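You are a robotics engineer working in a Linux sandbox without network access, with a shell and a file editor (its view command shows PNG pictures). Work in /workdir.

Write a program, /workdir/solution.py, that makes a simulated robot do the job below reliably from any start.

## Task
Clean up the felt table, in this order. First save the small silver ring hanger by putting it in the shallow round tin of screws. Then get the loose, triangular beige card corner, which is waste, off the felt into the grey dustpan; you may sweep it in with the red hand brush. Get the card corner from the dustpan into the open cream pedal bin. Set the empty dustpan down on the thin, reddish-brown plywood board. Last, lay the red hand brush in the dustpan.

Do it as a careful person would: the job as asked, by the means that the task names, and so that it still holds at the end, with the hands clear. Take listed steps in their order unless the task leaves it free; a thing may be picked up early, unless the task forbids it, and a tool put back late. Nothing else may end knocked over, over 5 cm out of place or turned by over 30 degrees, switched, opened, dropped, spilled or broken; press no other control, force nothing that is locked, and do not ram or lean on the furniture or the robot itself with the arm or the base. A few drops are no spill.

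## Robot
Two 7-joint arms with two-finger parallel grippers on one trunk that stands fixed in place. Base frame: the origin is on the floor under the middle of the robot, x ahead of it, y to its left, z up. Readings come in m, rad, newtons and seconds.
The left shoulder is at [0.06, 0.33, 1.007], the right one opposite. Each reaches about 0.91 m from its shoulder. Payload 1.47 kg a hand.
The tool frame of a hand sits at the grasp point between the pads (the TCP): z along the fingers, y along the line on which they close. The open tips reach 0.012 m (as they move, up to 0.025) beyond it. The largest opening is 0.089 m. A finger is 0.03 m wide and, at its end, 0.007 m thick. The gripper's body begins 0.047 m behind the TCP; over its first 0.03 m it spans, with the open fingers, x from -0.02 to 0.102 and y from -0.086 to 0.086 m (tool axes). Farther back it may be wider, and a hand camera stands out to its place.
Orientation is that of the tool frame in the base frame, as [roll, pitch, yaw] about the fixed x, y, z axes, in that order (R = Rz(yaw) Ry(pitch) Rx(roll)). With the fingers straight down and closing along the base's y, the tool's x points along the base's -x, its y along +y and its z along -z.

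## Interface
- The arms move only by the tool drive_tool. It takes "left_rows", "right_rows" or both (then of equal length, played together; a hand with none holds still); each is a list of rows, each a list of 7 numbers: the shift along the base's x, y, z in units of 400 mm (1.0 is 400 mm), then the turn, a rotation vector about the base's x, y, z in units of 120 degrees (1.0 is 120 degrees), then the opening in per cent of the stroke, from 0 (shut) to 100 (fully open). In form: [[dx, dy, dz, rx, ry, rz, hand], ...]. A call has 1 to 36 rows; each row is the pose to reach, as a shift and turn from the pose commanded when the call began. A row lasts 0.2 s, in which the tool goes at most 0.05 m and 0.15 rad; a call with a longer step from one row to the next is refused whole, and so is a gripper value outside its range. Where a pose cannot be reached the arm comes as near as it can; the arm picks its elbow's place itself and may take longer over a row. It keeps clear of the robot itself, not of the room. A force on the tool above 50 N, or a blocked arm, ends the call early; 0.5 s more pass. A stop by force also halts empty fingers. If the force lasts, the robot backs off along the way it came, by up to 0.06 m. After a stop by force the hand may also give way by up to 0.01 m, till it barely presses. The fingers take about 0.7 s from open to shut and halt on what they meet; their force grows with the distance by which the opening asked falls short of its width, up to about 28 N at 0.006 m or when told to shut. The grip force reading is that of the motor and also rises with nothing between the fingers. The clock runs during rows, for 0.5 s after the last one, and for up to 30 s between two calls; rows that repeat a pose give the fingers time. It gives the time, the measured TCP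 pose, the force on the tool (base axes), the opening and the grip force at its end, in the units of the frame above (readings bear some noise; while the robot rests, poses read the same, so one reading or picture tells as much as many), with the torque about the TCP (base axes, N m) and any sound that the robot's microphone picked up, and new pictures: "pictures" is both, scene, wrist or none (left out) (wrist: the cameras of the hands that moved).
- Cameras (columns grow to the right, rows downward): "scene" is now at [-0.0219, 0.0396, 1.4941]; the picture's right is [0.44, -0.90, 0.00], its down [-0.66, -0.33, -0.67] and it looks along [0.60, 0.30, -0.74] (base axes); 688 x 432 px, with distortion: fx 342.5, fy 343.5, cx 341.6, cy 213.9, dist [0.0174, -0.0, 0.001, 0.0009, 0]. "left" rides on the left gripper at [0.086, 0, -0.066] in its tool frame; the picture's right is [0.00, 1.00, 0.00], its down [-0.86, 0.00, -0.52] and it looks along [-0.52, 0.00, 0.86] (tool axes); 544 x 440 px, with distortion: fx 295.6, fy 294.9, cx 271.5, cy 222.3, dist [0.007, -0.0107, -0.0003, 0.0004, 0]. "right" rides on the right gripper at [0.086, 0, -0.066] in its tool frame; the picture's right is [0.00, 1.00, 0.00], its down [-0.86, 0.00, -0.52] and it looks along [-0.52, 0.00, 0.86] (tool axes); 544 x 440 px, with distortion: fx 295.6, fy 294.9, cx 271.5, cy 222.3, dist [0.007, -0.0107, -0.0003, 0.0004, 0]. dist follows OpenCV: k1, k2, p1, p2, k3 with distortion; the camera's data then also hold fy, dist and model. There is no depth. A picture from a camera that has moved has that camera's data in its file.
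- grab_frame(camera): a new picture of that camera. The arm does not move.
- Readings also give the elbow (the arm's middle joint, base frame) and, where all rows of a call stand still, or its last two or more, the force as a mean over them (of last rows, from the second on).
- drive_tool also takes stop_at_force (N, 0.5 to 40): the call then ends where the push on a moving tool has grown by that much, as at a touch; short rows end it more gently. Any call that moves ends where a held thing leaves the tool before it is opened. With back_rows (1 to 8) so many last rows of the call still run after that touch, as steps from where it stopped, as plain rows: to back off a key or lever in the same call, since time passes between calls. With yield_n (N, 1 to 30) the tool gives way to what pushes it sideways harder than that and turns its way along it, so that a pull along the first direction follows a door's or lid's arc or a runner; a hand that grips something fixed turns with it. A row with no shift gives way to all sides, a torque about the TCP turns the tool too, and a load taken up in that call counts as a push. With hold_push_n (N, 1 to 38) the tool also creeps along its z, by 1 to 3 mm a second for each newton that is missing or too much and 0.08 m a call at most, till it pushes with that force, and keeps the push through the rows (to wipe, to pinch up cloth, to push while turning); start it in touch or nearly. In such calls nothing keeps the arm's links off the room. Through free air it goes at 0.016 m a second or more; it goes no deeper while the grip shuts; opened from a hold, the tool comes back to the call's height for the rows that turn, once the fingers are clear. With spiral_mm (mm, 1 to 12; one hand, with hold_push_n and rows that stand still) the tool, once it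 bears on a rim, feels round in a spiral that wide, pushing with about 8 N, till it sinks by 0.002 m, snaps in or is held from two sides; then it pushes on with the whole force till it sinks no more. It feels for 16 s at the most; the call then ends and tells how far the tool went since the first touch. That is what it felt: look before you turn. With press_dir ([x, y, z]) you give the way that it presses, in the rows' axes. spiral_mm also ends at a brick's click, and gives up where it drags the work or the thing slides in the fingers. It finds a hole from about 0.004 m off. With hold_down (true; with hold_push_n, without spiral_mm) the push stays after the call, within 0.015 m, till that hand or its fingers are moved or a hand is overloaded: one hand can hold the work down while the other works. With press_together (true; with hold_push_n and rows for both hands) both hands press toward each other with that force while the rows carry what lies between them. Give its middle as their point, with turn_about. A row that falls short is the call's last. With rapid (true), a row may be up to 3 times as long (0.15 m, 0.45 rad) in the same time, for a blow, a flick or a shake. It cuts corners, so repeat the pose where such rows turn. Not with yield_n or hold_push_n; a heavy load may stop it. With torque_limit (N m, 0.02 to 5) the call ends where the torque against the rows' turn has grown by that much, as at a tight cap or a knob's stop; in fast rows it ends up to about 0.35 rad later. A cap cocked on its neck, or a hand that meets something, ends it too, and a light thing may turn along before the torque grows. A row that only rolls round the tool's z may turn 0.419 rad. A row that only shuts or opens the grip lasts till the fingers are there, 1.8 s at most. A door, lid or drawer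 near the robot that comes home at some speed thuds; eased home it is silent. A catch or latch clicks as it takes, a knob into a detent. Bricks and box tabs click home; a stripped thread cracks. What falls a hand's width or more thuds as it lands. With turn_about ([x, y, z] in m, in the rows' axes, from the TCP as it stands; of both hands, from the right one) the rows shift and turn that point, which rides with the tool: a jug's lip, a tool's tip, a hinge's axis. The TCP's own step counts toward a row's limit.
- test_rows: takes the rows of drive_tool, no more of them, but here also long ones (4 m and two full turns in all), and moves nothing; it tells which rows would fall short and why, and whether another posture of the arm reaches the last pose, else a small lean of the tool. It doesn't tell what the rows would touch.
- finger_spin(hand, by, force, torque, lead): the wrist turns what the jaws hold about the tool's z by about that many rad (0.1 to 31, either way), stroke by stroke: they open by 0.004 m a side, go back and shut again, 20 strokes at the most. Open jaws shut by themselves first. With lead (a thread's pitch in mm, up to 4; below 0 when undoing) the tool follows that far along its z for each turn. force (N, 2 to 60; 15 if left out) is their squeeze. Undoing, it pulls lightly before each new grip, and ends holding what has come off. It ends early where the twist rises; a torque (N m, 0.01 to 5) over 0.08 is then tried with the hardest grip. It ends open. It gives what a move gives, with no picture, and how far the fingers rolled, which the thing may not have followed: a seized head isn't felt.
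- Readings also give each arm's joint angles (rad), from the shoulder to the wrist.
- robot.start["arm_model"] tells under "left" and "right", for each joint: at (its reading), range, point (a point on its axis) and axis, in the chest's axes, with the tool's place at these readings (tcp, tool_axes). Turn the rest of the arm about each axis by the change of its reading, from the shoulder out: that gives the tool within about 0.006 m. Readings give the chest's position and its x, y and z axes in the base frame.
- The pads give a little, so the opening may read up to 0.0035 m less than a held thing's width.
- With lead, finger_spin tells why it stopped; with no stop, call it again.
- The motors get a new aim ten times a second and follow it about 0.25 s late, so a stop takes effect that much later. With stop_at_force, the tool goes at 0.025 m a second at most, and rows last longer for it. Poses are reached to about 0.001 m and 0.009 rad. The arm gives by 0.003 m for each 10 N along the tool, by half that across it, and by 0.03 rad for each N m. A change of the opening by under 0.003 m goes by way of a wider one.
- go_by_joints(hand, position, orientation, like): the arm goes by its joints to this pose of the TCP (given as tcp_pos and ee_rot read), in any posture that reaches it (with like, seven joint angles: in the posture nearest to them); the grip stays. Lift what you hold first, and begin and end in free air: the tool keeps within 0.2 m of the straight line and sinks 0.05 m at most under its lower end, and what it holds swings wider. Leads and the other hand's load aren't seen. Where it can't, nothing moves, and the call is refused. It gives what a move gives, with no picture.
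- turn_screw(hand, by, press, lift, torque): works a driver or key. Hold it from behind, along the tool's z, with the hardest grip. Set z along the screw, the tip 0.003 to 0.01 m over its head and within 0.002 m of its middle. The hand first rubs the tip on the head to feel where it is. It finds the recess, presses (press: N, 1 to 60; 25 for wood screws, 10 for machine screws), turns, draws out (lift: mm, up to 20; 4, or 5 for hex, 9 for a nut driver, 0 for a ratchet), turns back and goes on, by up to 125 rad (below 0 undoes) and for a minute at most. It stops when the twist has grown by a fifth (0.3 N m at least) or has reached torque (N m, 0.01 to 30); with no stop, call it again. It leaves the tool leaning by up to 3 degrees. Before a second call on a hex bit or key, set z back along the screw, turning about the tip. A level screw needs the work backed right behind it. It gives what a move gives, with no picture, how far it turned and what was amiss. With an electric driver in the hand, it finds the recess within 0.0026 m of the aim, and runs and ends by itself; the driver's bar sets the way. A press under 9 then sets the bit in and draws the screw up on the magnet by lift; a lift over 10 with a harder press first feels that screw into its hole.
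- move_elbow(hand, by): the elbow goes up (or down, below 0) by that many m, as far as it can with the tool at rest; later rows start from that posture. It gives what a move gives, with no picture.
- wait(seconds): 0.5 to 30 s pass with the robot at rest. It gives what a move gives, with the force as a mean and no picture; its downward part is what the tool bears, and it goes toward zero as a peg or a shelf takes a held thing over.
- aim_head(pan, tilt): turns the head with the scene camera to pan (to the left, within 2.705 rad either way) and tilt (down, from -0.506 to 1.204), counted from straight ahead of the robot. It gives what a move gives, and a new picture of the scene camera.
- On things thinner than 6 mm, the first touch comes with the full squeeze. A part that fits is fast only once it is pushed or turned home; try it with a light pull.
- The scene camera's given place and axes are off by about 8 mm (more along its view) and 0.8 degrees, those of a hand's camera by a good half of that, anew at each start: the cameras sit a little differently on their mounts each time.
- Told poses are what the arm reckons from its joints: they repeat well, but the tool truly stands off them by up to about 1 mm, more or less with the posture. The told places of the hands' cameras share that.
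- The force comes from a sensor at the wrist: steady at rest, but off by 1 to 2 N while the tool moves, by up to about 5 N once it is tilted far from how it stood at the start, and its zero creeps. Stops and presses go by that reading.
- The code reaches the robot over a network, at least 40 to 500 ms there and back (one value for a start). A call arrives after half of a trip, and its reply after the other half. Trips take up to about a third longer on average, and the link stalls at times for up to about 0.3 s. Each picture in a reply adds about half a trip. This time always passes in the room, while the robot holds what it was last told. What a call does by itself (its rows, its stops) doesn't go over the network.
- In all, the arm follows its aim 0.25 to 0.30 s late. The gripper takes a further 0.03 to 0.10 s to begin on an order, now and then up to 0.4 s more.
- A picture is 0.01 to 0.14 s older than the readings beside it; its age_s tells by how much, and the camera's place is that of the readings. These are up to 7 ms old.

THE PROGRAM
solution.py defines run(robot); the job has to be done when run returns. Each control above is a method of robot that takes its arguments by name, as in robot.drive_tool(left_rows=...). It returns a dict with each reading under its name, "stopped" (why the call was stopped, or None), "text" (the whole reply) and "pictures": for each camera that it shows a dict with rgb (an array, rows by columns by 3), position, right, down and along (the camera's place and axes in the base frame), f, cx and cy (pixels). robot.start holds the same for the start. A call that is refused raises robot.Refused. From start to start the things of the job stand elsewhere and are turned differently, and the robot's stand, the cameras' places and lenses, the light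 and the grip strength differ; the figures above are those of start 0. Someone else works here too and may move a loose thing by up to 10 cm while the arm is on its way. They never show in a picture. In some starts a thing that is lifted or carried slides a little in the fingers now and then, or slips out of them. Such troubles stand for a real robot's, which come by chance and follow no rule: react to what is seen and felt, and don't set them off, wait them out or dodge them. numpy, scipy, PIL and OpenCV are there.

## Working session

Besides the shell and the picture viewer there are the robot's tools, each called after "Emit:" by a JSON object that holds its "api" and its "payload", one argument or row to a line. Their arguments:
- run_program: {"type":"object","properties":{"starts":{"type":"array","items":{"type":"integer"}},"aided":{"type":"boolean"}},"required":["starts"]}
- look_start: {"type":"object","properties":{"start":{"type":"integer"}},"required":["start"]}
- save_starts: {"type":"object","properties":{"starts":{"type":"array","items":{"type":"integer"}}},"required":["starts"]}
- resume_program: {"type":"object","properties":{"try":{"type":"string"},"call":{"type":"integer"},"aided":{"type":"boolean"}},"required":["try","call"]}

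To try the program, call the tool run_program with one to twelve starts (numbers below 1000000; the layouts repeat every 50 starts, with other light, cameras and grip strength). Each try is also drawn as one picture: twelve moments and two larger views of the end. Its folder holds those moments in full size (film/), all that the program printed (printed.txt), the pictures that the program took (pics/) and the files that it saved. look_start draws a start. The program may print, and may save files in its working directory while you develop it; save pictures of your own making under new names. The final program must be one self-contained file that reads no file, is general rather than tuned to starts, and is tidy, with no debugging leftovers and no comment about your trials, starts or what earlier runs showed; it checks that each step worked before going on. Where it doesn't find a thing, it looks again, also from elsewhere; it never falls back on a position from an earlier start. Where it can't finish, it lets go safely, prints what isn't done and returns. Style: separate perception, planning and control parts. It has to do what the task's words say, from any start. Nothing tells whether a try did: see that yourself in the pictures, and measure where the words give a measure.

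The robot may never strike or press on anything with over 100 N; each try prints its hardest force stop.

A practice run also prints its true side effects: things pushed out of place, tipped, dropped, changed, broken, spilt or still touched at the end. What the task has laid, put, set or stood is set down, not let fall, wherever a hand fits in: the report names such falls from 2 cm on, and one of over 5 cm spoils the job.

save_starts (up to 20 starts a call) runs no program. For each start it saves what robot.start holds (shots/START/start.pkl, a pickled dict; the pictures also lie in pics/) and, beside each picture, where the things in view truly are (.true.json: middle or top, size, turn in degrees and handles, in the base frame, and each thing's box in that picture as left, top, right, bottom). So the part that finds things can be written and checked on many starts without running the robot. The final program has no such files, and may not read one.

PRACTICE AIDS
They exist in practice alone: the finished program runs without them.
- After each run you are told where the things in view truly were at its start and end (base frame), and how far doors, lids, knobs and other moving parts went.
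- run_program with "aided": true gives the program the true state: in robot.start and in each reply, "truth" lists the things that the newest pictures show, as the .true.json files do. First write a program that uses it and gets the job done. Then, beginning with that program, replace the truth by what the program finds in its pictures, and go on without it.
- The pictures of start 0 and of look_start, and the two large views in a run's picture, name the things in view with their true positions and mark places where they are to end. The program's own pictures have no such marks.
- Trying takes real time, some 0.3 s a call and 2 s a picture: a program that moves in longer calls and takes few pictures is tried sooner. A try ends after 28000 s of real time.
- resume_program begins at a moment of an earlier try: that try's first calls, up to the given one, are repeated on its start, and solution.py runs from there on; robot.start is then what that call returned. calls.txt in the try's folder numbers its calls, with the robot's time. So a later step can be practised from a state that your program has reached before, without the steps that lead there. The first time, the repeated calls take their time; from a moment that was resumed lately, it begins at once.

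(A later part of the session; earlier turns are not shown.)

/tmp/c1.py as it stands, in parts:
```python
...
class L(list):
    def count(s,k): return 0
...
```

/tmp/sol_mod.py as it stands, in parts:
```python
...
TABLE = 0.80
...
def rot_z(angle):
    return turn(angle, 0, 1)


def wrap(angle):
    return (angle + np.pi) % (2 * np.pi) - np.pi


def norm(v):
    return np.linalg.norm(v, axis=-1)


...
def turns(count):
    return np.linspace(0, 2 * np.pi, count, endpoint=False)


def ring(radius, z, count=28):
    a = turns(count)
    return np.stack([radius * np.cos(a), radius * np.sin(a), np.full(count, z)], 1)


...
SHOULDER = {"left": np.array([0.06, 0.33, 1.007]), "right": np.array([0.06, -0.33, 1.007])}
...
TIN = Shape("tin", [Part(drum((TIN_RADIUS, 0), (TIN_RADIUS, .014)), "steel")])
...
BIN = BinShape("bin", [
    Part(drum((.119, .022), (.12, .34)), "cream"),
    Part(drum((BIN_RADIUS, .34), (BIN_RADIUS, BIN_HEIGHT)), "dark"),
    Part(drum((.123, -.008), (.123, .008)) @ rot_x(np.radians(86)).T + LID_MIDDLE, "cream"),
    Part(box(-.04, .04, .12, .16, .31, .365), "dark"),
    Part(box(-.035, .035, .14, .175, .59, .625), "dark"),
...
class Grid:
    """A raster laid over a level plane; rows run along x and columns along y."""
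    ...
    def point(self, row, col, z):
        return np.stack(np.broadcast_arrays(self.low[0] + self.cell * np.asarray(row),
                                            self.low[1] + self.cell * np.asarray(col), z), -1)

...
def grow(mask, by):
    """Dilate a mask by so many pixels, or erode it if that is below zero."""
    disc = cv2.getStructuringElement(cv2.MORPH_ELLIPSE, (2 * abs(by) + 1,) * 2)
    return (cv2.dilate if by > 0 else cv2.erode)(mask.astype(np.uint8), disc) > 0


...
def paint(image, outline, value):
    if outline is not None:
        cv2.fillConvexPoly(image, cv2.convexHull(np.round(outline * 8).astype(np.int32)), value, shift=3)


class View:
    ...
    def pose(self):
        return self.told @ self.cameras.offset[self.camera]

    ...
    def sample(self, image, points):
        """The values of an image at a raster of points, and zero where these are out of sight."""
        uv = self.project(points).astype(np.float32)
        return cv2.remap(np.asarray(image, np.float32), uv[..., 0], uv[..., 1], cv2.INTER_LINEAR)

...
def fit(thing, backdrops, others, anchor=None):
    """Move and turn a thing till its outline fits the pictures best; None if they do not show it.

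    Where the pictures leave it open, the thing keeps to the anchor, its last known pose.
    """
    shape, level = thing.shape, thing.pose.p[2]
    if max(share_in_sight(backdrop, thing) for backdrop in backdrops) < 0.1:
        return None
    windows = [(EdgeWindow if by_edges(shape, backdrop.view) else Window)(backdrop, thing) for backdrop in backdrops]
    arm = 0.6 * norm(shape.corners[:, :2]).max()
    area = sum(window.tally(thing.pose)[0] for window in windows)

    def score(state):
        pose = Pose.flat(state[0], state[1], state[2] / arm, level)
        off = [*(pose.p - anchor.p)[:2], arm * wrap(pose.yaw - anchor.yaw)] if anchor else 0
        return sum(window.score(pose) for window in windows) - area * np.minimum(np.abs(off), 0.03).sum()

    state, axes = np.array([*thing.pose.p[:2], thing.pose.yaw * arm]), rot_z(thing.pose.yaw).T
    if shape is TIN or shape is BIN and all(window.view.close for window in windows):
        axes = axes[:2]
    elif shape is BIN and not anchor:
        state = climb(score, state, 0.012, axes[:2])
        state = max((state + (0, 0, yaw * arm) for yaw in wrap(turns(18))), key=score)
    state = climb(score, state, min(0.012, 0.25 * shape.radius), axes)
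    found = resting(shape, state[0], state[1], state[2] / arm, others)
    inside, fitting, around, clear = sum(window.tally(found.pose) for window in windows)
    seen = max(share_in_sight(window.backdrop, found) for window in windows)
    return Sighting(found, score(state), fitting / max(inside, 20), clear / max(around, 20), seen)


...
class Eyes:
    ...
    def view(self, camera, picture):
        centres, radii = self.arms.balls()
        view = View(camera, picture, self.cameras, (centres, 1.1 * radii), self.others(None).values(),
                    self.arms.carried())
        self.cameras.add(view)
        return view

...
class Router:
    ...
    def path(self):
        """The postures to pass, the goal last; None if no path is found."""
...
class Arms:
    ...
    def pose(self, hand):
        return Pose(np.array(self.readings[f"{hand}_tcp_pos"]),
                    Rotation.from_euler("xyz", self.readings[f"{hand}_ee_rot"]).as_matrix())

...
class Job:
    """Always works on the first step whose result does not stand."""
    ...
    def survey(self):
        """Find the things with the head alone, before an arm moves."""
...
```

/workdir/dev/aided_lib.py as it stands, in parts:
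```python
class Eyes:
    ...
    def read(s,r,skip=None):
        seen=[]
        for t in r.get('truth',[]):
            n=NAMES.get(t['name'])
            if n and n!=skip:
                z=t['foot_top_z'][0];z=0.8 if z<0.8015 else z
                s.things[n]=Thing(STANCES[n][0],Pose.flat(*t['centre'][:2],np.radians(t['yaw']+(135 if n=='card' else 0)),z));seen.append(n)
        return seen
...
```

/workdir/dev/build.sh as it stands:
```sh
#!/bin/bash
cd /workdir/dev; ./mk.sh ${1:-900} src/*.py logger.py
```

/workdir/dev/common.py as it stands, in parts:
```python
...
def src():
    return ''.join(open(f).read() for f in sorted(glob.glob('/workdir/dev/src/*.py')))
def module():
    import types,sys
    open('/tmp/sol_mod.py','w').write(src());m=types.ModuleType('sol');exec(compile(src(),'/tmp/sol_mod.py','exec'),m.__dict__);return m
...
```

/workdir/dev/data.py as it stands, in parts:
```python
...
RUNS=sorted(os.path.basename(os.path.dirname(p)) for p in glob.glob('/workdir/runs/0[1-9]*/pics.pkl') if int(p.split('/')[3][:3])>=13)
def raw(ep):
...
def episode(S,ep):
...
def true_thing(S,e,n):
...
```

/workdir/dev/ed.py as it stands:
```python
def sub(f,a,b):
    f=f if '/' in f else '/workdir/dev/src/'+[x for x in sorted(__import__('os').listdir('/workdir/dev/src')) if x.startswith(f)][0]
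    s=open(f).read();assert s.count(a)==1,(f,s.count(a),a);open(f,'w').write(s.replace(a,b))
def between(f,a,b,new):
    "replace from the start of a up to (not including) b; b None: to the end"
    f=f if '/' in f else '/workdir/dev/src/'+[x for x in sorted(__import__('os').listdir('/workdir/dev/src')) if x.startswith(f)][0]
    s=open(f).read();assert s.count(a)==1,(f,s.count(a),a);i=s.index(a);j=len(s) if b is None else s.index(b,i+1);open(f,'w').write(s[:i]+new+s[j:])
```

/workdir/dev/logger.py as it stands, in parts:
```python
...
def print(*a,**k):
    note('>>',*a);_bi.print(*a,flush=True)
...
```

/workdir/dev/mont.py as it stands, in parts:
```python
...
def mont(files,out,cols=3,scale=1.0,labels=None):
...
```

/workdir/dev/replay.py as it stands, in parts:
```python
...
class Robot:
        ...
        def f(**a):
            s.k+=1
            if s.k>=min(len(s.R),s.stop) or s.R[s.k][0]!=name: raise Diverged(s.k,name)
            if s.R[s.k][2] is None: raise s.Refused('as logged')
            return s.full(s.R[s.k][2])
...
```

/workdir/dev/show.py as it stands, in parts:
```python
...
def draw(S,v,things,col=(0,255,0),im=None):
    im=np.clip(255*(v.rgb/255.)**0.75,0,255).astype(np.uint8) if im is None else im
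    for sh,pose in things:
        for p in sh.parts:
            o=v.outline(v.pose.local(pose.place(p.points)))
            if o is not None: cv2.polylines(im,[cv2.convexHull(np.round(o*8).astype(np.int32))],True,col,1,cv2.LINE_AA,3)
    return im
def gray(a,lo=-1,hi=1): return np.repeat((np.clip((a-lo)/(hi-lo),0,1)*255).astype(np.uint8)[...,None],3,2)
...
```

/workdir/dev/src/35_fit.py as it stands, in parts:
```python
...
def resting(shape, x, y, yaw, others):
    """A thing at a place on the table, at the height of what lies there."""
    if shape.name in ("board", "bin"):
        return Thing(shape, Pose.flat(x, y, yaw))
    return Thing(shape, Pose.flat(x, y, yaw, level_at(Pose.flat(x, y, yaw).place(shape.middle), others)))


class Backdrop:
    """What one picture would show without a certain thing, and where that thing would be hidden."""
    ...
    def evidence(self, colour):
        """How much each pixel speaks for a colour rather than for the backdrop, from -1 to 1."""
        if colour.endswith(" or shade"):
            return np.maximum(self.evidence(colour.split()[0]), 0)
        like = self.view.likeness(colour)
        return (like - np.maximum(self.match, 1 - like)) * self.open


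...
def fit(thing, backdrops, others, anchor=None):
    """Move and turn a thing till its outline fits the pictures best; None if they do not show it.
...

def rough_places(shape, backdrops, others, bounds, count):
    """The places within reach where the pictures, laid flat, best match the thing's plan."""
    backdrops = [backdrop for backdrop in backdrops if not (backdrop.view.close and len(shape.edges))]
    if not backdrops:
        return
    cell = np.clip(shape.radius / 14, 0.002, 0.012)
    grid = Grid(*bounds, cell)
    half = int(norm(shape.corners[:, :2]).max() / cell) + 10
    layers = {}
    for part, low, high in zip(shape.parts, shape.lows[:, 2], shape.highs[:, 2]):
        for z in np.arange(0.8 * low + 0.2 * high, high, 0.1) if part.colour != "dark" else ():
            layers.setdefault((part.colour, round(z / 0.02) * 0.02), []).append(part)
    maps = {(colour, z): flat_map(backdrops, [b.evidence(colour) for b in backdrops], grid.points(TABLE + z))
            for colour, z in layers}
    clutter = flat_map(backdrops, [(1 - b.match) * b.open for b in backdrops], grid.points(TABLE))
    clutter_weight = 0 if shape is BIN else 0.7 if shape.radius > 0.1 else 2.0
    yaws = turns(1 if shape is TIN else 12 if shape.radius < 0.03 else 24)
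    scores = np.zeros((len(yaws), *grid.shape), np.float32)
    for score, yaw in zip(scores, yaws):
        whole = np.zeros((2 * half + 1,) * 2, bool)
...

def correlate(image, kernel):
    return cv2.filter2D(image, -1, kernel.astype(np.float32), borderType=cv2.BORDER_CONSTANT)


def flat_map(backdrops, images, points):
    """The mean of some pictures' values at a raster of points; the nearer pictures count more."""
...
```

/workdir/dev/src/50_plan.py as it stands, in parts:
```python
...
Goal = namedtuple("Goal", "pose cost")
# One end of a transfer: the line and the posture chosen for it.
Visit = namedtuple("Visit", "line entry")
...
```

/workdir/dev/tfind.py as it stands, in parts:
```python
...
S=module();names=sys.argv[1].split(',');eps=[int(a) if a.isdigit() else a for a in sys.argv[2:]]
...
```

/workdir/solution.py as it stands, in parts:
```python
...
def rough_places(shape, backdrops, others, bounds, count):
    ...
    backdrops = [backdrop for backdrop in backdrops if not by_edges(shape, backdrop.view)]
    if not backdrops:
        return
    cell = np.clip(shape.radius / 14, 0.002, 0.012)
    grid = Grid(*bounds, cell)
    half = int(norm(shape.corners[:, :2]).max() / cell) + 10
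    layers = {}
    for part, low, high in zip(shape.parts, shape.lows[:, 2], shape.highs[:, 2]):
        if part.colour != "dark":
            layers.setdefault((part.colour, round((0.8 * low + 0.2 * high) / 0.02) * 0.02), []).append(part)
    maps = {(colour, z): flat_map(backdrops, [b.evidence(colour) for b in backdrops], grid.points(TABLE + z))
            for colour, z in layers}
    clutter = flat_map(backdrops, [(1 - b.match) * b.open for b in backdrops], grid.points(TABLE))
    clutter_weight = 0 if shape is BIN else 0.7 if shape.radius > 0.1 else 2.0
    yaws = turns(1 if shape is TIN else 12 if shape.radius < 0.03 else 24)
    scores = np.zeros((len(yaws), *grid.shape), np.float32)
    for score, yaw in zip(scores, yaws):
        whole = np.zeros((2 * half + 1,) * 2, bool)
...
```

View /workdir/view/a.png

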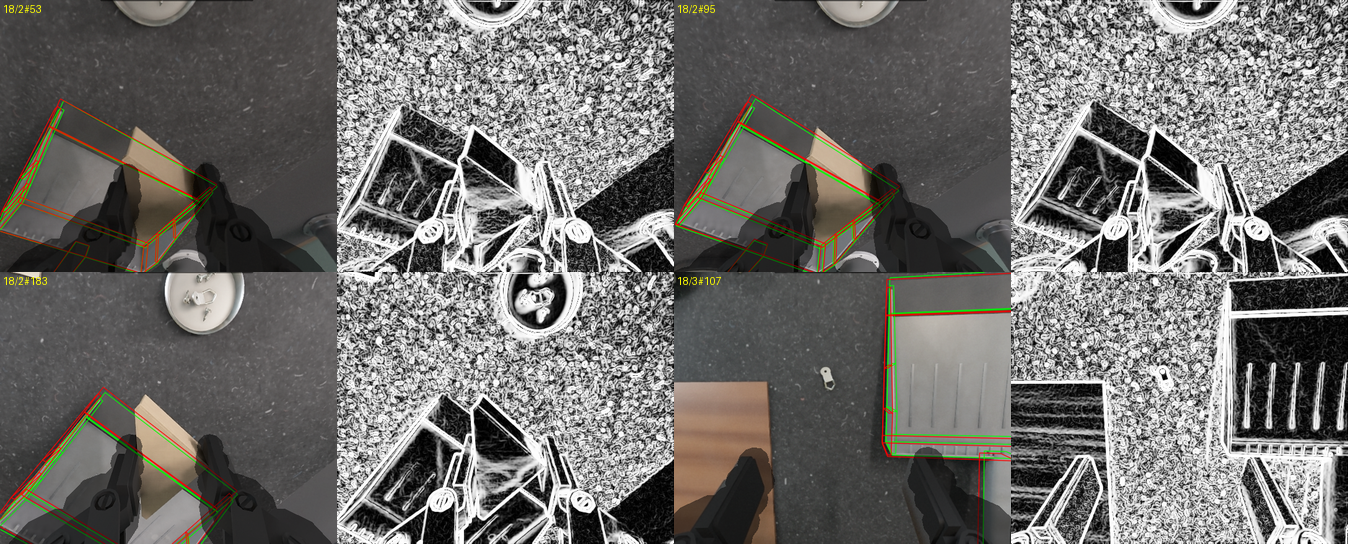

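```bash
cd /workdir/dev; export OMP_NUM_THREADS=1; (timeout 560 python tfind.py bin,dustpan $(ls ../runs | grep -E "^01[3-9]|^02") > /tmp/o1 2>&1 & timeout 560 python tfind.py bin,dustpan $(seq 0 39) > /tmp/o2 2>&1; wait); cat /tmp/o1 /tmp/o2
```

```text
Traceback (most recent call last):
  File "/workdir/dev/tfind.py", line 8, in <module>
    es=[e for e in episode(S,ep) if e['stage']=='survey'];T={n:true_thing(S,es[0],n) for n in S.STANCES};T={n:t for n,t in T.items() if t}
                                                                            ~~^^^
IndexError: list index out of range
== bin time 0.5 missed [32]
 err mm [ 5.64 10.11 23.82] deg [1.06 3.02 4.58] fill [0.81 0.9  0.93] clear [0.37 0.49 0.61]
  bad 7 [   23.82    -3.   34252.95     0.91     0.63     0.91]
  false 39 [ 695.05   11.52 6443.82    0.86    0.51    0.55    0.88    0.94]
  false 39 [ 739.93  -14.37 6256.33    0.87    0.48    0.52    0.92    0.97]
  false 21 [ 853.71    8.23 3121.72    0.88    0.31    0.39    0.77    1.26]
== dustpan time 0.5 missed []
 err mm [ 4.05  6.2  11.92] deg [0.17 0.51 0.68] fill [0.85 0.86 0.87] clear [0.98 0.98 0.99]
  false 21 [ 756.92   51.67 5349.3     0.45    0.85    1.      0.99   -0.3 ]
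  false 11 [ 749.7    54.56 5057.96    0.42    0.85    1.      1.     -0.17]
  false 12 [ 791.47  155.44 4193.18    0.39    0.86    1.      0.99   -0.25]
```

```bash
cd /workdir/dev; export OMP_NUM_THREADS=1; cat > tsurv.py <<'EOF'
"the survey of logged runs, replayed"
import sys;sys.path.insert(0,'/workdir/dev')
from replay import *; from data import raw,true_thing
for run in sys.argv[1:]:
    import types
    text=src();S=types.ModuleType('sol');exec(compile(text,'/tmp/sol_mod.py','exec'),S.__dict__)
    job=S.Job(Robot(run));job.survey();e=[e for e in raw(run) if e['stage']=='survey'][0];o=run
    for n in S.STANCES:
        t=true_thing(S,e,n);f=job.eyes.things.get(n)
        o+=' %s %s'%(n,'-' if not f else '?' if not t else '%.0f/%.0f'%(1000*S.norm((f.pose.p-t.pose.p)[:2]),np.degrees(S.wrap(f.pose.yaw-t.pose.yaw))))
    print(o,job.eyes.doubted,[round(w.offset,3) for w in job.eyes.walls],flush=True)
EOF
(timeout 560 python tsurv.py $(ls ../runs | grep -E "^019") 020_start10 > /tmp/o1 2>&1 & timeout 560 python tsurv.py 020_start{7,8,9,11,12} > /tmp/o2 2>&1; wait); cat /tmp/o1 /tmp/o2;  timeout 200 python tfind.py bin 020_start10 32
```

```text
019_start3 hanger 4/0 tin 5/-172 card 2/-0 dustpan 3/0 brush 7/0 board 4/0 bin 5/2 {} [np.float64(0.746)]
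019_start4 hanger 2/-3 tin 7/84 card 5/-1 dustpan 2/0 brush 2/-1 board 3/0 bin 6/3 {} [np.float64(0.645)]
019_start5 hanger 1/0 tin 4/140 card 3/-0 dustpan 1/0 brush 6/2 board 3/179 bin 3/-0 {} [np.float64(0.645)]
019_start6 hanger 1/0 tin 1/36 card 3/-1 dustpan 1/0 brush 9/1 board 3/180 bin 1/0 {} [np.float64(0.645)]
020_start10 hanger 2/0 tin 4/-177 card 1/0 dustpan 1/0 brush 2/-1 board 1/179 bin 6/-1 {} [np.float64(0.645)]
020_start7 hanger 3/0 tin 7/164 card 4/-0 dustpan 2/0 brush 1/-1 board 3/-179 bin 11/-0 {} [np.float64(0.699)]
020_start8 hanger 4/0 tin 4/123 card 6/-1 dustpan 0/0 brush - board 2/-1 bin 5/-2 {} [np.float64(0.59)]
020_start9 hanger 6/-3 tin 15/-70 card 7/-4 dustpan 6/-0 brush - board 4/-0 bin 10/-2 {} [np.float64(0.327)]
020_start11 hanger 3/0 tin 2/56 card 4/3 dustpan 3/0 brush 13/-0 board 5/-180 bin 3/1 {} [np.float64(0.686)]
020_start12 hanger 5/-3 tin 1/49 card 3/-2 dustpan 5/1 brush 11/-1 board 7/-180 bin 4/0 {} [np.float64(0.69)]
== bin time 0.9 missed [32]
 err mm [5.79 5.79 5.79] deg [0.41 0.41 0.41] fill [0.9 0.9 0.9] clear [0.62 0.62 0.62]
  false 32 [ 861.07  154.94 6012.93    0.89    0.12    0.88    0.62    1.31]
  false 32 [ 860.6   155.83 6049.27    0.89    0.12    0.88    0.62    1.31]
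  false 32 [ 865.46  156.26 6028.72    0.89    0.12    0.88    0.61    1.31]
```

```bash
cd /workdir/dev; export OMP_NUM_THREADS=1; cat > /tmp/t32.py <<'EOF'
import sys;sys.path.insert(0,'/workdir/dev')
from data import *; from show import draw,gray; from mont import mont
S=module();ep=int(sys.argv[1]);es=episode(S,ep);t=true_thing(S,es[0],'bin');ims=[]
B=[S.Backdrop(e['view'],S.BIN,.8,{}) for e in es];C=list(S.rough_places(S.BIN,B,{},S.TABLE_GRID,8));print(t.pose.p,[c.pose.p[:2].round(2).tolist() for c in C]);print(S.fit(t,B,{})[1:])
for b in B[:2]: ims+=[draw(S,b.view,C[:2],(255,0,0),draw(S,b.view,[t])),gray(b.evidence('cream'))]
mont(ims,'/workdir/view/a.png',2,.8,['']*4)
EOF
timeout 200 python /tmp/t32.py 32
```

```text
[0.3   0.507 0.8  ] [[0.54, 1.09], [0.48, 1.04], [0.47, 1.12], [0.6, 1.04], [0.28, 0.47], [0.41, 1.07], [0.41, 1.16], [0.54, 1.0]]
(np.float64(30863.322333073065), np.float64(0.9001470920092136), np.float64(0.6097062634221102), 0.965299665927887)
```

View /workdir/view/a.png

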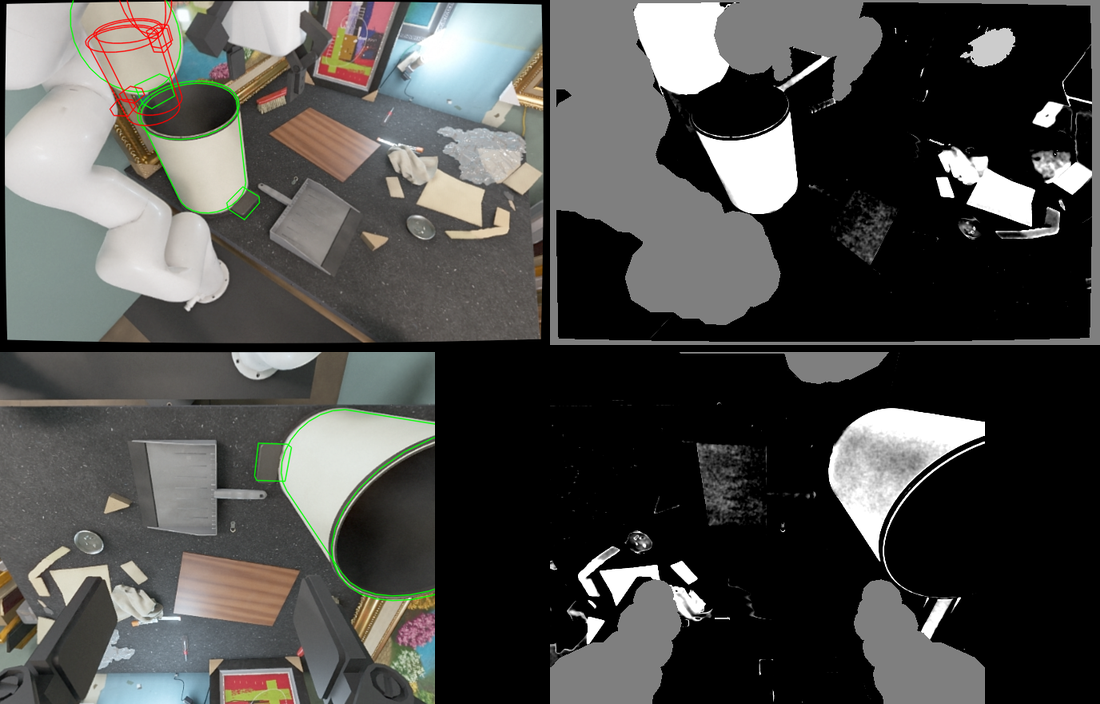

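```bash
cd /workdir/dev; export OMP_NUM_THREADS=1; cat > /tmp/e6.py <<'EOF'
import sys;sys.path.insert(0,'/workdir/dev')
from ed import *
sub('35','''        for z in np.arange(0.8 * low + 0.2 * high, high, 0.1) if part.colour != "dark" else ():
            layers.setdefault((part.colour, round(z / 0.02) * 0.02), []).append(part)''','''        layers.setdefault((part.colour, round((0.8 * low + 0.2 * high) / 0.02) * 0.02), []).append(part)''')
EOF
python /tmp/e6.py; cat > trank.py <<'EOF'
"rank of the true place among the rough candidates"
from data import *
S=module();n=sys.argv[1];out=[];P=[]
for ep in list(range(40))+[r for r in RUNS if int(r[:3])>=13]:
    es=[e for e in episode(S,ep) if e['stage']=='survey']
    if not es: continue
    t=true_thing(S,es[0],n)
    if not t: continue
    B=[S.Backdrop(e['view'],t.shape,.8,{}) for e in es];C=list(S.rough_places(t.shape,B,{},S.TABLE_GRID,8));d=[S.norm(c.pose.p-t.pose.p) for c in C]
    k=next((k for k,x in enumerate(d) if x<.08),9);out.append('%s:%d(%.0f)'%(str(ep)[-7:],k,1000*min(d)) if k or min(d)>.04 else '.');P.append((*t.pose.p[:2],S.norm((t.pose.p-S.SHOULDER['left'])[:2])))
print(' '.join(out),np.min(P,0),np.max(P,0))
EOF
(timeout 560 python trank.py bin > /tmp/o1 2>&1 & timeout 560 python trank.py dustpan > /tmp/o2 2>&1; wait); cat /tmp/o1 /tmp/o2
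```

```text
. . . . . 5:5(28) . 7:9(339) . . 10:9(282) . . . . . . 17:7(13) . . . . . 23:2(35) . . . 27:3(5) . . . . . . . . . 37:1(9) . . . . . . . . . . . start17:6(20) . . . . start17:6(30) . . . . . . . . . . . start10:9(319) . . . . . [ 0.283      -0.251       0.29820966] [0.569      0.769      0.77242605]
. . . . . . . . . . . . . . . . . . . . . . . . . . . . . . . . . . . . . . . . . . . . . . . . . . . . . . . . . . . . . . . . . . . . . . . . [ 0.37       -0.553       0.31283222] [0.57       0.388      0.94441199]
```

```bash
cd /workdir/dev; export OMP_NUM_THREADS=1; cat > /tmp/e7.py <<'EOF'
import sys;sys.path.insert(0,'/workdir/dev')
from ed import *
sub('35','''        layers.setdefault((part.colour, round((0.8 * low + 0.2 * high) / 0.02) * 0.02), []).append(part)''','''        for z in np.arange(0.8 * low + 0.2 * high, high, 0.1):
            layers.setdefault((part.colour, round(z / 0.02) * 0.02), []).append(part)''')
EOF
python /tmp/e7.py; timeout 560 python trank.py bin
```

```text
. . . . . 5:4(19) . 7:6(18) . . 10:9(206) . . . . . . 17:9(310) . . . . . 23:3(21) . . . . . . . . . . . . . . . . . . . . . . . . . start17:7(20) . . . . start17:7(20) . . . . . . . . . . . start10:9(197) . . . . . [ 0.283      -0.251       0.29820966] [0.569      0.769      0.77242605]
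```

```bash
cd /workdir/dev; export OMP_NUM_THREADS=1; cat > /tmp/e8.py <<'EOF'
import sys;sys.path.insert(0,'/workdir/dev')
from ed import *
sub('35','''        for z in np.arange(0.8 * low + 0.2 * high, high, 0.1):
            layers.setdefault((part.colour, round(z / 0.02) * 0.02), []).append(part)''','''        if part.colour != "dark":
            layers.setdefault((part.colour, round((0.8 * low + 0.2 * high) / 0.02) * 0.02), []).append(part)''')
between('35','def rough_places(','def correlate(','''def plan_scores(shape, backdrops, grid, yaws):
    """For each turn and place of a low thing, how well the pictures, laid flat, match its plan."""
    half = int(norm(shape.corners[:, :2]).max() / grid.cell) + 10
    layers = {}
    for part, low, high in zip(shape.parts, shape.lows[:, 2], shape.highs[:, 2]):
        if part.colour != "dark":
            layers.setdefault((part.colour, round((0.8 * low + 0.2 * high) / 0.02) * 0.02), []).append(part)
    maps = {(colour, z): flat_map(backdrops, [b.evidence(colour) for b in backdrops], grid.points(TABLE + z))
            for colour, z in layers}
    clutter = flat_map(backdrops, [(1 - b.match) * b.open for b in backdrops], grid.points(TABLE))
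    clutter_weight = 0.7 if shape.radius > 0.1 else 2.0
    scores = np.zeros((len(yaws), *grid.shape), np.float32)
    for score, yaw in zip(scores, yaws):
        whole = np.zeros((2 * half + 1,) * 2, bool)
        for key, parts in layers.items():
            plan = np.zeros(whole.shape, np.uint8)
            for part in parts:
                paint(plan, (part.points @ rot_z(yaw).T)[:, 1::-1] / grid.cell + half, 1)
            score += correlate(maps[key], plan)
            whole |= plan > 0
        rim = grow(whole, 8 if shape.radius < 0.1 else 5) & ~grow(whole, 3)
        score -= correlate(clutter, rim * clutter_weight * whole.sum() / rim.sum())
    return scores


def bin_scores(backdrops, grid):
    """For each place of the bin, how much of its wall the pictures show there."""
    score = np.zeros(grid.shape)
    for backdrop in backdrops:
        cream = backdrop.evidence("cream")
        for outward, height in product(ring(1, 0, 12), (0.06, 0.14, 0.22, 0.3)):
            points = grid.points(TABLE + height) + 0.12 * outward
            ray = backdrop.view.pose.p - points
            score += backdrop.view.sample(cream, points) * np.maximum(ray @ outward, 0) / norm(ray) ** 3
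    return score[None]


def rough_places(shape, backdrops, others, bounds, count):
    """The places within reach where the pictures best match a thing's colours."""
    backdrops = [backdrop for backdrop in backdrops if not (backdrop.view.close and len(shape.edges))]
    if not backdrops:
        return
    grid = Grid(*bounds, np.clip(shape.radius / 14, 0.002, 0.012))
    yaws = turns(1 if shape is TIN else 12 if shape.radius < 0.03 else 24)
    scores = bin_scores(backdrops, grid) if shape is BIN else plan_scores(shape, backdrops, grid, yaws)
    reach = np.minimum(*(norm(grid.points(TABLE) - shoulder) for shoulder in SHOULDER.values()))
    best = scores.max(0) * (reach < (1.1 if shape.name in ("brush", "board") else 0.93))
    for _ in range(count):
        row, col = np.unravel_index(best.argmax(), best.shape)
        if best[row, col] <= 0:
            return
        yield resting(shape, *grid.point(row, col, TABLE)[:2], yaws[scores[:, row, col].argmax()], others)
        cv2.circle(best, (int(col), int(row)), int(np.clip(shape.radius, 0.03, 0.08) / grid.cell), 0, -1)


''')
EOF
python /tmp/e8.py; timeout 560 python trank.py bin
```

```text
. . . . . . . . . . . . . . . . . . . . . . . . . . . . . . . . . . . . . . . . . . . . . . . . . . . . . . . . . . . . . . . . . . . . . . . . [ 0.283      -0.251       0.29820966] [0.569      0.769      0.77242605]
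```

```bash
cd /workdir/dev; export OMP_NUM_THREADS=1; cat > /tmp/e9.py <<'EOF'
import sys;sys.path.insert(0,'/workdir/dev')
from ed import *
sub('35','elif shape is BIN and not anchor:','elif shape is BIN and thing.pose is not anchor:')
EOF
python /tmp/e9.py; (timeout 560 python tsurv.py 019_start{3,5} 020_start{7,10} > /tmp/o1 2>&1 & timeout 560 python tfind.py bin $(seq 0 39) > /tmp/o2 2>&1; wait); cat /tmp/o1 /tmp/o2; ./build.sh 1200; cat mk.sh; python -c "import ast;ast.parse(open('/workdir/solution.py').read())"; python -m pyflakes /tmp/sol_mod.py 2>&1 | head
```

```text
019_start3 hanger 4/0 tin 5/-172 card 2/-0 dustpan 3/0 brush 7/0 board 4/0 bin 5/3 {} [np.float64(0.746)]
019_start5 hanger 1/0 tin 4/140 card 3/-0 dustpan 1/0 brush 6/2 board 3/179 bin 3/-0 {} [np.float64(0.645)]
020_start7 hanger 3/0 tin 7/164 card 4/-0 dustpan 2/0 brush 1/-1 board 3/-179 bin 11/-0 {} [np.float64(0.699)]
020_start10 hanger 2/0 tin 4/-177 card 1/0 dustpan 1/0 brush 2/-1 board 1/179 bin 7/-0 {} [np.float64(0.645)]
== bin time 0.7 missed []
 err mm [ 5.52  9.97 20.73] deg [ 0.99  3.25 53.57] fill [0.81 0.9  0.93] clear [0.36 0.5  0.62]
  bad 7 [   20.73    -1.15 34555.78     0.91     0.6      0.91]
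  bad 9 [   17.27    -2.9  20981.11     0.81     0.36     0.93]
  bad 24 [    8.75   -53.57 33086.65     0.92     0.46     0.84]
  bad 36 [    5.98    13.47 35801.67     0.94     0.65     0.93]
  false 10 [  246.48   -98.06 15960.59     0.83     0.28     0.67     0.52     0.73]
  false 21 [  904.96    77.64 -8371.93     0.41     0.36     0.62     0.74    -0.33]
#!/bin/bash
# usage: mk.sh seconds file...
s=$1; shift
( cat "$@"; echo; echo "WATCHDOG_S = $s"; cat /workdir/dev/watchdog.py ) > /workdir/solution.py
python3 -m py_compile /workdir/solution.py
python3.13: No module named pyflakes
```

Emit:
{"api": "run_program", "payload": {
  "starts": [8,10,12,24],
  "aided": true
}}

```text
start 8: the program ran to its end; ended at 203 s after 137 calls; force stops 0; side effects: none; picture: runs/021_start8/film.png
truly, at the start (base frame, m): picture hanger middle [0.539, 0.23, 0.807], turned 0.0 degrees; screw tin middle [0.52, -0.109, 0.807], turned -123.0 degrees; card corner middle [0.389, -0.264, 0.813], turned -59.0 degrees; dustpan middle [0.42, 0.138, 0.832], turned -90.0 degrees; pedal bin middle [0.363, 0.488, 0.972], turned -97.0 degrees; plywood backing board middle [0.825, 0.294, 0.802], turned 112.0 degrees; hand brush middle [0.689, 0.647, 0.839], turned 3.0 degrees; pedal bin lid middle [0.51, 0.469, 1.274], turned to 94.0 degrees (shut 0.0, open 94.0)
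truly, at the end (base frame, m): picture hanger middle [0.525, -0.109, 0.813], turned -26.0 degrees; screw tin middle [0.52, -0.109, 0.807], turned -123.0 degrees; dustpan middle [0.822, 0.297, 0.836], turned 111.0 degrees; pedal bin middle [0.363, 0.488, 0.972], turned -97.0 degrees; plywood backing board middle [0.825, 0.294, 0.802], turned 112.0 degrees; hand brush middle [0.764, 0.316, 0.843], turned 25.0 degrees; pedal bin lid middle [0.51, 0.469, 1.274], turned to 94.0 degrees (shut 0.0, open 94.0); pedal middle [0.214, 0.507, 0.839], turned to -0.0 degrees (shut 0.0, open 6.0)
truly, parts that move: pedal bin lid turns from 0 (shut) to 94 (open) degrees: 94 at the start, 94 to 94 on the way, 94 at the end; pedal turns from 0 (shut) to 6 (open) degrees: -0 at the start, -0 to -0 on the way, -0 at the end; stapler base turns from 170 (shut) to 0 (open) degrees: 0.2 at the start, 0.2 to 0.2 on the way, 0.2 at the end; stapler handle turns from 0 (shut) to 8 (open) degrees: -0 at the start, -0 to -0 on the way, -0 at the end
Trying again: something has moved.
relay brush direct 4.5 None 0s
The table is cleaned up.

start 10: the program ran to its end; ended at 240 s after 148 calls; force stops 0; side effects: none; picture: runs/021_start10/film.png
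truly, at the start (base frame, m): picture hanger middle [0.489, 0.28, 0.807], turned 0.0 degrees; screw tin middle [0.443, -0.178, 0.807], turned 177.0 degrees; card corner middle [0.229, -0.114, 0.813], turned 127.0 degrees; dustpan middle [0.37, 0.188, 0.832], turned -90.0 degrees; pedal bin middle [0.336, 0.566, 0.972], turned 161.0 degrees; plywood backing board middle [0.7, 0.25, 0.802], turned -90.0 degrees; hand brush middle [0.887, 0.589, 0.839], turned -111.0 degrees; pedal bin lid middle [0.288, 0.426, 1.274], turned to 94.0 degrees (shut 0.0, open 94.0)
truly, at the end (base frame, m): picture hanger middle [0.448, -0.184, 0.813], turned -83.0 degrees; screw tin middle [0.443, -0.178, 0.807], turned 177.0 degrees; dustpan middle [0.698, 0.252, 0.836], turned 91.0 degrees; pedal bin middle [0.336, 0.566, 0.972], turned 161.0 degrees; plywood backing board middle [0.7, 0.25, 0.802], turned -90.0 degrees; hand brush middle [0.715, 0.268, 0.846], turned 136.0 degrees; pedal bin lid middle [0.288, 0.426, 1.274], turned to 94.0 degrees (shut 0.0, open 94.0)
truly, parts that move: pedal bin lid turns from 0 (shut) to 94 (open) degrees: 94 at the start, 94 to 94 on the way, 94 at the end; stapler base turns from 170 (shut) to 0 (open) degrees: 0.2 at the start, 0.2 to 0.2 on the way, 0.2 at the end; stapler handle turns from 0 (shut) to 8 (open) degrees: -0 at the start, -0 to -0 on the way, -0 at the end; pedal turns from 0 (shut) to 6 (open) degrees: -0 at the start, -0 to -0 on the way, -0 at the end
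Trying again: the way down is not free.
The table is cleaned up.

start 12: the program ran to its end; ended at 189 s after 125 calls; force stops 0; side effects: none; picture: runs/021_start12/film.png
truly, at the start (base frame, m): picture hanger middle [0.489, 0.33, 0.807], turned 0.0 degrees; screw tin middle [0.549, -0.031, 0.807], turned -49.0 degrees; card corner middle [0.367, -0.136, 0.813], turned 28.0 degrees; dustpan middle [0.37, 0.238, 0.832], turned -90.0 degrees; pedal bin middle [0.321, 0.584, 0.972], turned -73.0 degrees; plywood backing board middle [0.7, 0.3, 0.802], turned -90.0 degrees; hand brush middle [0.719, 0.613, 0.839], turned 2.0 degrees
truly, at the end (base frame, m): screw tin middle [0.549, -0.031, 0.807], turned -49.0 degrees; dustpan middle [0.692, 0.305, 0.836], turned 91.0 degrees; pedal bin middle [0.321, 0.584, 0.972], turned -73.0 degrees; plywood backing board middle [0.7, 0.3, 0.802], turned -90.0 degrees; hand brush middle [0.677, 0.323, 0.846], turned 47.0 degrees; pedal bin lid middle [0.462, 0.628, 1.274], turned to 94.0 degrees (shut 0.0, open 94.0); pedal middle [0.178, 0.539, 0.839], turned to -0.0 degrees (shut 0.0, open 6.0)
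truly, parts that move: pedal turns from 0 (shut) to 6 (open) degrees: -0 at the start, -0 to -0 on the way, -0 at the end; pedal bin lid turns from 0 (shut) to 94 (open) degrees: 94 at the start, 94 to 94 on the way, 94 at the end; stapler base turns from 170 (shut) to 0 (open) degrees: 0.2 at the start, 0.2 to 0.2 on the way, 0.2 at the end; stapler handle turns from 0 (shut) to 8 (open) degrees: -0 at the start, -0 to -0 on the way, -0 at the end
The table is cleaned up.

start 24: the program ran to its end; ended at 376 s after 205 calls; force stops 0; side effects: none; picture: runs/021_start24/film.png
truly, at the start (base frame, m): picture hanger middle [0.539, 0.33, 0.807], turned 0.0 degrees; screw tin middle [0.545, -0.106, 0.807], turned -69.0 degrees; card corner middle [0.402, -0.234, 0.813], turned 179.0 degrees; dustpan middle [0.42, 0.238, 0.832], turned -90.0 degrees; pedal bin middle [0.321, 0.604, 0.972], turned 91.0 degrees; plywood backing board middle [0.75, 0.3, 0.802], turned -90.0 degrees; hand brush middle [0.668, 0.6, 0.839], turned -151.0 degrees; pedal bin lid middle [0.173, 0.602, 1.274], turned to 94.0 degrees (shut 0.0, open 94.0)
truly, at the end (base frame, m): picture hanger middle [0.555, -0.108, 0.813], turned -37.0 degrees; screw tin middle [0.545, -0.106, 0.807], turned -69.0 degrees; dustpan middle [0.747, 0.303, 0.836], turned 91.0 degrees; pedal bin middle [0.321, 0.604, 0.972], turned 91.0 degrees; plywood backing board middle [0.75, 0.3, 0.802], turned -90.0 degrees; hand brush middle [0.762, 0.322, 0.846], turned 136.0 degrees; pedal bin lid middle [0.173, 0.602, 1.274], turned to 94.0 degrees (shut 0.0, open 94.0)
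truly, parts that move: pedal bin lid turns from 0 (shut) to 94 (open) degrees: 94 at the start, 94 to 94 on the way, 94 at the end; pedal turns from 0 (shut) to 6 (open) degrees: -0 at the start, -0 to -0 on the way, -0 at the end; stapler base turns from 170 (shut) to 0 (open) degrees: 0.2 at the start, 0.2 to 0.2 on the way, 0.2 at the end; stapler handle turns from 0 (shut) to 8 (open) degrees: -0 at the start, -0 to -0 on the way, -0 at the end
The table is cleaned up.
```

```bash
cd /workdir/dev; cat > brief.py <<'EOF'
"brief.py RUN...: the gist of a log"
import sys,re,glob
for run in sys.argv[1:]:
  for d in sorted(glob.glob('/workdir/runs/%s*'%run)):
    out=[];n=0;last={}
    for l in open(d+'/log.txt'):
        l=l.rstrip()
        m=re.match(r' *(\d+) +[\d.]+ (\w+)',l)
        if m:
            n=int(m[1])
            for k in re.finditer(r'\[(\w+) \(([^)]*)\)',l): last[k[1]]=k[2]
            if 'STOP' in l and 'as much as was asked' not in l: out.append('#%d STOP:%s'%(n,l.split('STOP')[1][18:70]))
            if 'SOUND' in l: out.append('#%d thud'%n if 'thud' in l else l.split('SOUND')[1][:30])
            if 'dq[' in l and max(abs(float(x)) for x in l.split('dq[')[1].split(']')[0].split())>.8: out.append('#%d dq'%n)
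        elif l.startswith('====='): w=l.split();out.append('|%d %s %s'%(n,w[1],w[2][:5] if w[2]!='None' else ''))
        elif l.startswith('  find'): w=l.split();out.append(w[1][:2]+('*'*w[1].count('*'))+':'+w[2] if len(w)>2 else w[1])
        elif l.startswith('  transfer'): w=l.split();out.append('(%s)'%' '.join([w[1][0]]+w[2:3]+w[6:9:2]) if w[1]!='None' else '(None)')
        elif l.startswith('survey'): out=[l.split('] [')[0][7:].replace("'",'')+']']
        elif l.startswith(('>>','  DOUBT','REFUSED','  in ')): out.append(l.strip()[:60])
        elif l.startswith('  route None'): out.append('noroute')
    print(d[14:],' '.join(out));print('   last',{k:last[k] for k in('hanger','card') if k in last})
EOF
python brief.py 021
```

```text
021_start10 [bin 7/-0, dustpan 1/0, board 1/-1, card 2/-2, tin 4/-0, brush 2/-1, hanger 1/0] (l c1.4 0 0) |4 take hange ha:2/0 ha:1/0 |25 put hange ti:3/-0 ti:4/-0 |34 look hange ha:NO in tin 0.73 (l c0.6 0 0) |35 take card ca:4/-1 ca:3/-1 |45 put card du:1/0 du:1/0 |53 look card ca:6/-0 (l c0.7 0 0) |54 take card ca:5/-0 ca:3/-1 |62 put card bi:1/-0 bi:5/-0 #75 thud |76 look card ca:NO in bin 2380 (l c0.4 0 0) |77 take dustp noroute du:3/-0 du:NO du:2/-0 |95 put dustp bo:NO bo:5/1 bo:NO bo:5/1 |109 look dustp du:4/1 (l c2.1 58 0) |110 take brush br:4/1 >> Trying again: the way down is not free. (l c2.4 41 30) |115 take brush br:5/-2 br:3/-1 |126 put brush du:NO du:11/-0 du:3/-0 |137 look brush br:3/-0 |138 end  du:NO DOUBT {'dustpan'} |147 look dustp du:4/0 >> The table is cleaned up.
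   last {'hanger': '0.448, -0.184, 0.813, -83.0, 50', 'card': '0.319, 0.566, 0.837, 158.0, 0'}
021_start12 [bin 5/0, dustpan 5/0, board 8/0, card 3/-2, tin 1/0, brush 11/-1, hanger 5/0] (l c1.4 0 0) |4 take hange ha:1/0 ha:1/-3 |20 put hange ti:2/0 ti:2/0 |28 look hange ha:NO in tin 0.66 (l c0.4 0 0) |29 take card ca:5/0 ca:3/0 |39 put card du:1/-0 du:1/0 |48 look card ca:3/1 (l c0.5 0 0) |49 take card ca:3/1 ca:2/0 |57 put card bi:5/0 bi:4/0 #69 thud |70 look card ca:NO in bin 2336 (l c0.4 0 0) |71 take dustp du:1/0 du:4/0 |85 put dustp bo:NO bo:8/0 bo:NO bo:10/1 |99 look dustp du:7/0 (l c1.2 15 0) |100 take brush br:4/1 br:2/1 |111 put brush du:2/1 du:2/1 |119 look brush br:2/0 |120 end  >> The table is cleaned up.
   last {'hanger': '0.557, -0.036, 0.813, -56.0, 50', 'card': '0.268, 0.568, 0.837, 162.0, 0'}
021_start24 [bin 2/1, dustpan 1/0, board 1/-1, card 3/-1, tin 5/0, brush 3/-0, hanger 2/0] (l c1.3 0 0) |4 take hange ha:0/0 ha:0/0 |19 put hange ti:0/0 ti:2/0 |28 look hange ha:NO in tin 0.67 (l c0.5 0 0) |29 take card ca:6/-1 ca:5/-1 |38 put card du:4/0 du:1/0 |47 look card ca:3/-1 (l c0.7 15 0) |48 take card ca:3/-1 ca:4/-1 |56 put card bi:3/1 bi:NO bi:4/0 #66 thud |67 look card ca:NO in bin 68 ca:NO in bin 0 ca:NO in bin 0 ca:NO in bin 0 ca:NO in bin 0 ca:NO in bin 0 ca:NO in bin 0 noroute ca:NO in bin 0 ca:NO in bin 0 ca:NO in bin 0 noroute ca:NO in bin 0 ca:NO in bin 0 ca:NO in bin 0 ca:NO in bin 0 (l c0.4 0 0) |142 take dustp du:2/-0 du:2/0 |154 put dustp bo:NO bo:1/-0 bo:NO bo:4/1 |170 look dustp du:3/0 (l c0.8 0 0) |171 take brush br:2/-0 br:3/-0 |188 put brush du:2/0 du:2/-0 |196 look brush br:3/-0 |197 end  >> The table is cleaned up.
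   last {'hanger': '0.555, -0.108, 0.813, -37.0, 50', 'card': '0.366, 0.629, 0.851, 152.0, 90'}
021_start8 [bin 5/-1, dustpan 0/-0, board 1/-1, card 6/-1, tin 4/0, hanger 3/0] (l c1.4 0 0) |4 take hange ha:1/0 ha:1/0 |18 put hange ti:1/0 ti:4/0 |26 look hange ha:NO in tin 0.65 (l c0.4 0 0) |27 take card ca:3/3 ca:2/2 |36 put card du:NO du:1/-0 >> Trying again: something has moved. |42 put card du:1/-0 du:1/-0 |50 look card ca:3/0 (l c0.4 0 0) |51 take card ca:3/0 ca:4/2 |59 put card bi:6/-1 bi:4/-1 #68 thud |69 look card ca:NO in bin 1888 (l c0.8 0 0) |70 take dustp du:3/-0 du:4/-0 |80 put dustp bo:NO bo:3/-1 bo:NO bo:3/-1 |94 look dustp du:0/0 |95 look brush br:NO br:NO br:NO br:1/-1 (l c4.5 60 -60) (None) >> relay brush direct 4.5 None 0s |105 take brush br:3/-0 br:4/-0 |114 put brush du:NO du:NO du:NO du:NO |126 look brush br**:41/-2 |127 end  >> The table is cleaned up.
   last {'hanger': '0.525, -0.109, 0.813, -26.0, 50', 'card': '0.389, 0.5, 0.837, -64.0, 0'}
```

```bash
cd /workdir/dev; grep -A16 "put brush" ../runs/021_start8/log.txt | cut -c1-190 | grep -v "find"; ls ../runs/021_start8/film | tr '\n' ' '; python pv.py 021_start8 brush 2 1 126 2>&1 | tail -2; cat pv.py
```

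```text
===== put brush dustpan
  route 2 0.03 [0.056 0.038] 0.0s
115  176.2 go_by l p[0.668 0.481 0.975] w0.0221 g28 F[ 0.   0.  -2.2]  [brush (0.708, 0.496, 0.949, 21.0, 44) rel[0.038 0.018 0.026]]
116  177.4 go_by l p[0.691 0.445 0.968] w0.0221 g28 F[-0.1 -0.1 -2.4]  [brush (0.733, 0.458, 0.945, 29.0, 62) rel[0.038 0.017 0.026]]
117  178.6 go_by l p[0.715 0.387 0.961] w0.0221 g28 F[ 0.2 -0.2 -2.9]  [brush (0.758, 0.394, 0.938, 30.0, 77) rel[0.038 0.017 0.026]]
118  179.8 go_by l p[0.722 0.319 0.956] w0.0221 g28 F[-0.1 -0.6 -2.3]  [brush (0.764, 0.316, 0.93, 25.0, 89) rel[0.038 0.018 0.025]]
119    0.0 grab_ left
120  181.2 aim_h 
121  182.8 drive l p[0.722 0.318 0.881] w0.0221 g28 F[ 0.  -0.1 -2.1]  [brush (0.764, 0.315, 0.855, 25.0, 89) rel[0.038 0.018 0.026]]
122    0.0 grab_ left
123  184.1 aim_h 
124  186.0 drive l p[0.722 0.319 0.867] w0.0221 g28 F[ 0.5 -0.3 -0.6] STOP stopped in row 2 (left hand): the force on the tool changed by as much as was asked; the commanded pose now li [bru
125  187.8 drive l p[0.723 0.318 0.867] w0.0425 g0 F[ 0.1 -0.5 -0.3] 
00_0s.png 01_5s.png 02_25s.png 03_50s.png 04_66s.png 05_83s.png 06_101s.png 07_120s.png 08_137s.png 09_166s.png 10_184s.png 11_203s.png       ~~~~~~~~~~~~~~~~~~~~~~~~~~~~~~~~~~~~~~~~~~~~~~^^^
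IndexError: list index out of range
"pv.py RUN NAME cols scale n1 n2 ...: pictures by log number, with the true place of NAME ringed (last known truth at or after it)"
from logs import *
run,name,cols,scale,*ns=sys.argv[1:];es=entries(run);ims=[];L=[]
for n in ns:
    k=[i for i,e in enumerate(es) if e['n']==int(n)][0];e=es[k];p=loadpic(e['file']);im=np.clip(255*(p['rgb']/255.)**.8,0,255).astype(np.uint8)
    t=[x['T'][name] for x in es[k:]+es[k::-1] if name in x['T']]
    if t: u=proj(p,t[0]['centre']);cv2.circle(im,tuple(int(a) for a in u),int(.03*p['f']/np.linalg.norm(p['position']-t[0]['centre']))+5,(0,255,0),1)
    ims.append(im);L.append(n+' '+os.path.basename(e['file'])[:-4])
mont(ims,'/workdir/view/a.png',int(cols),float(scale),L)
```

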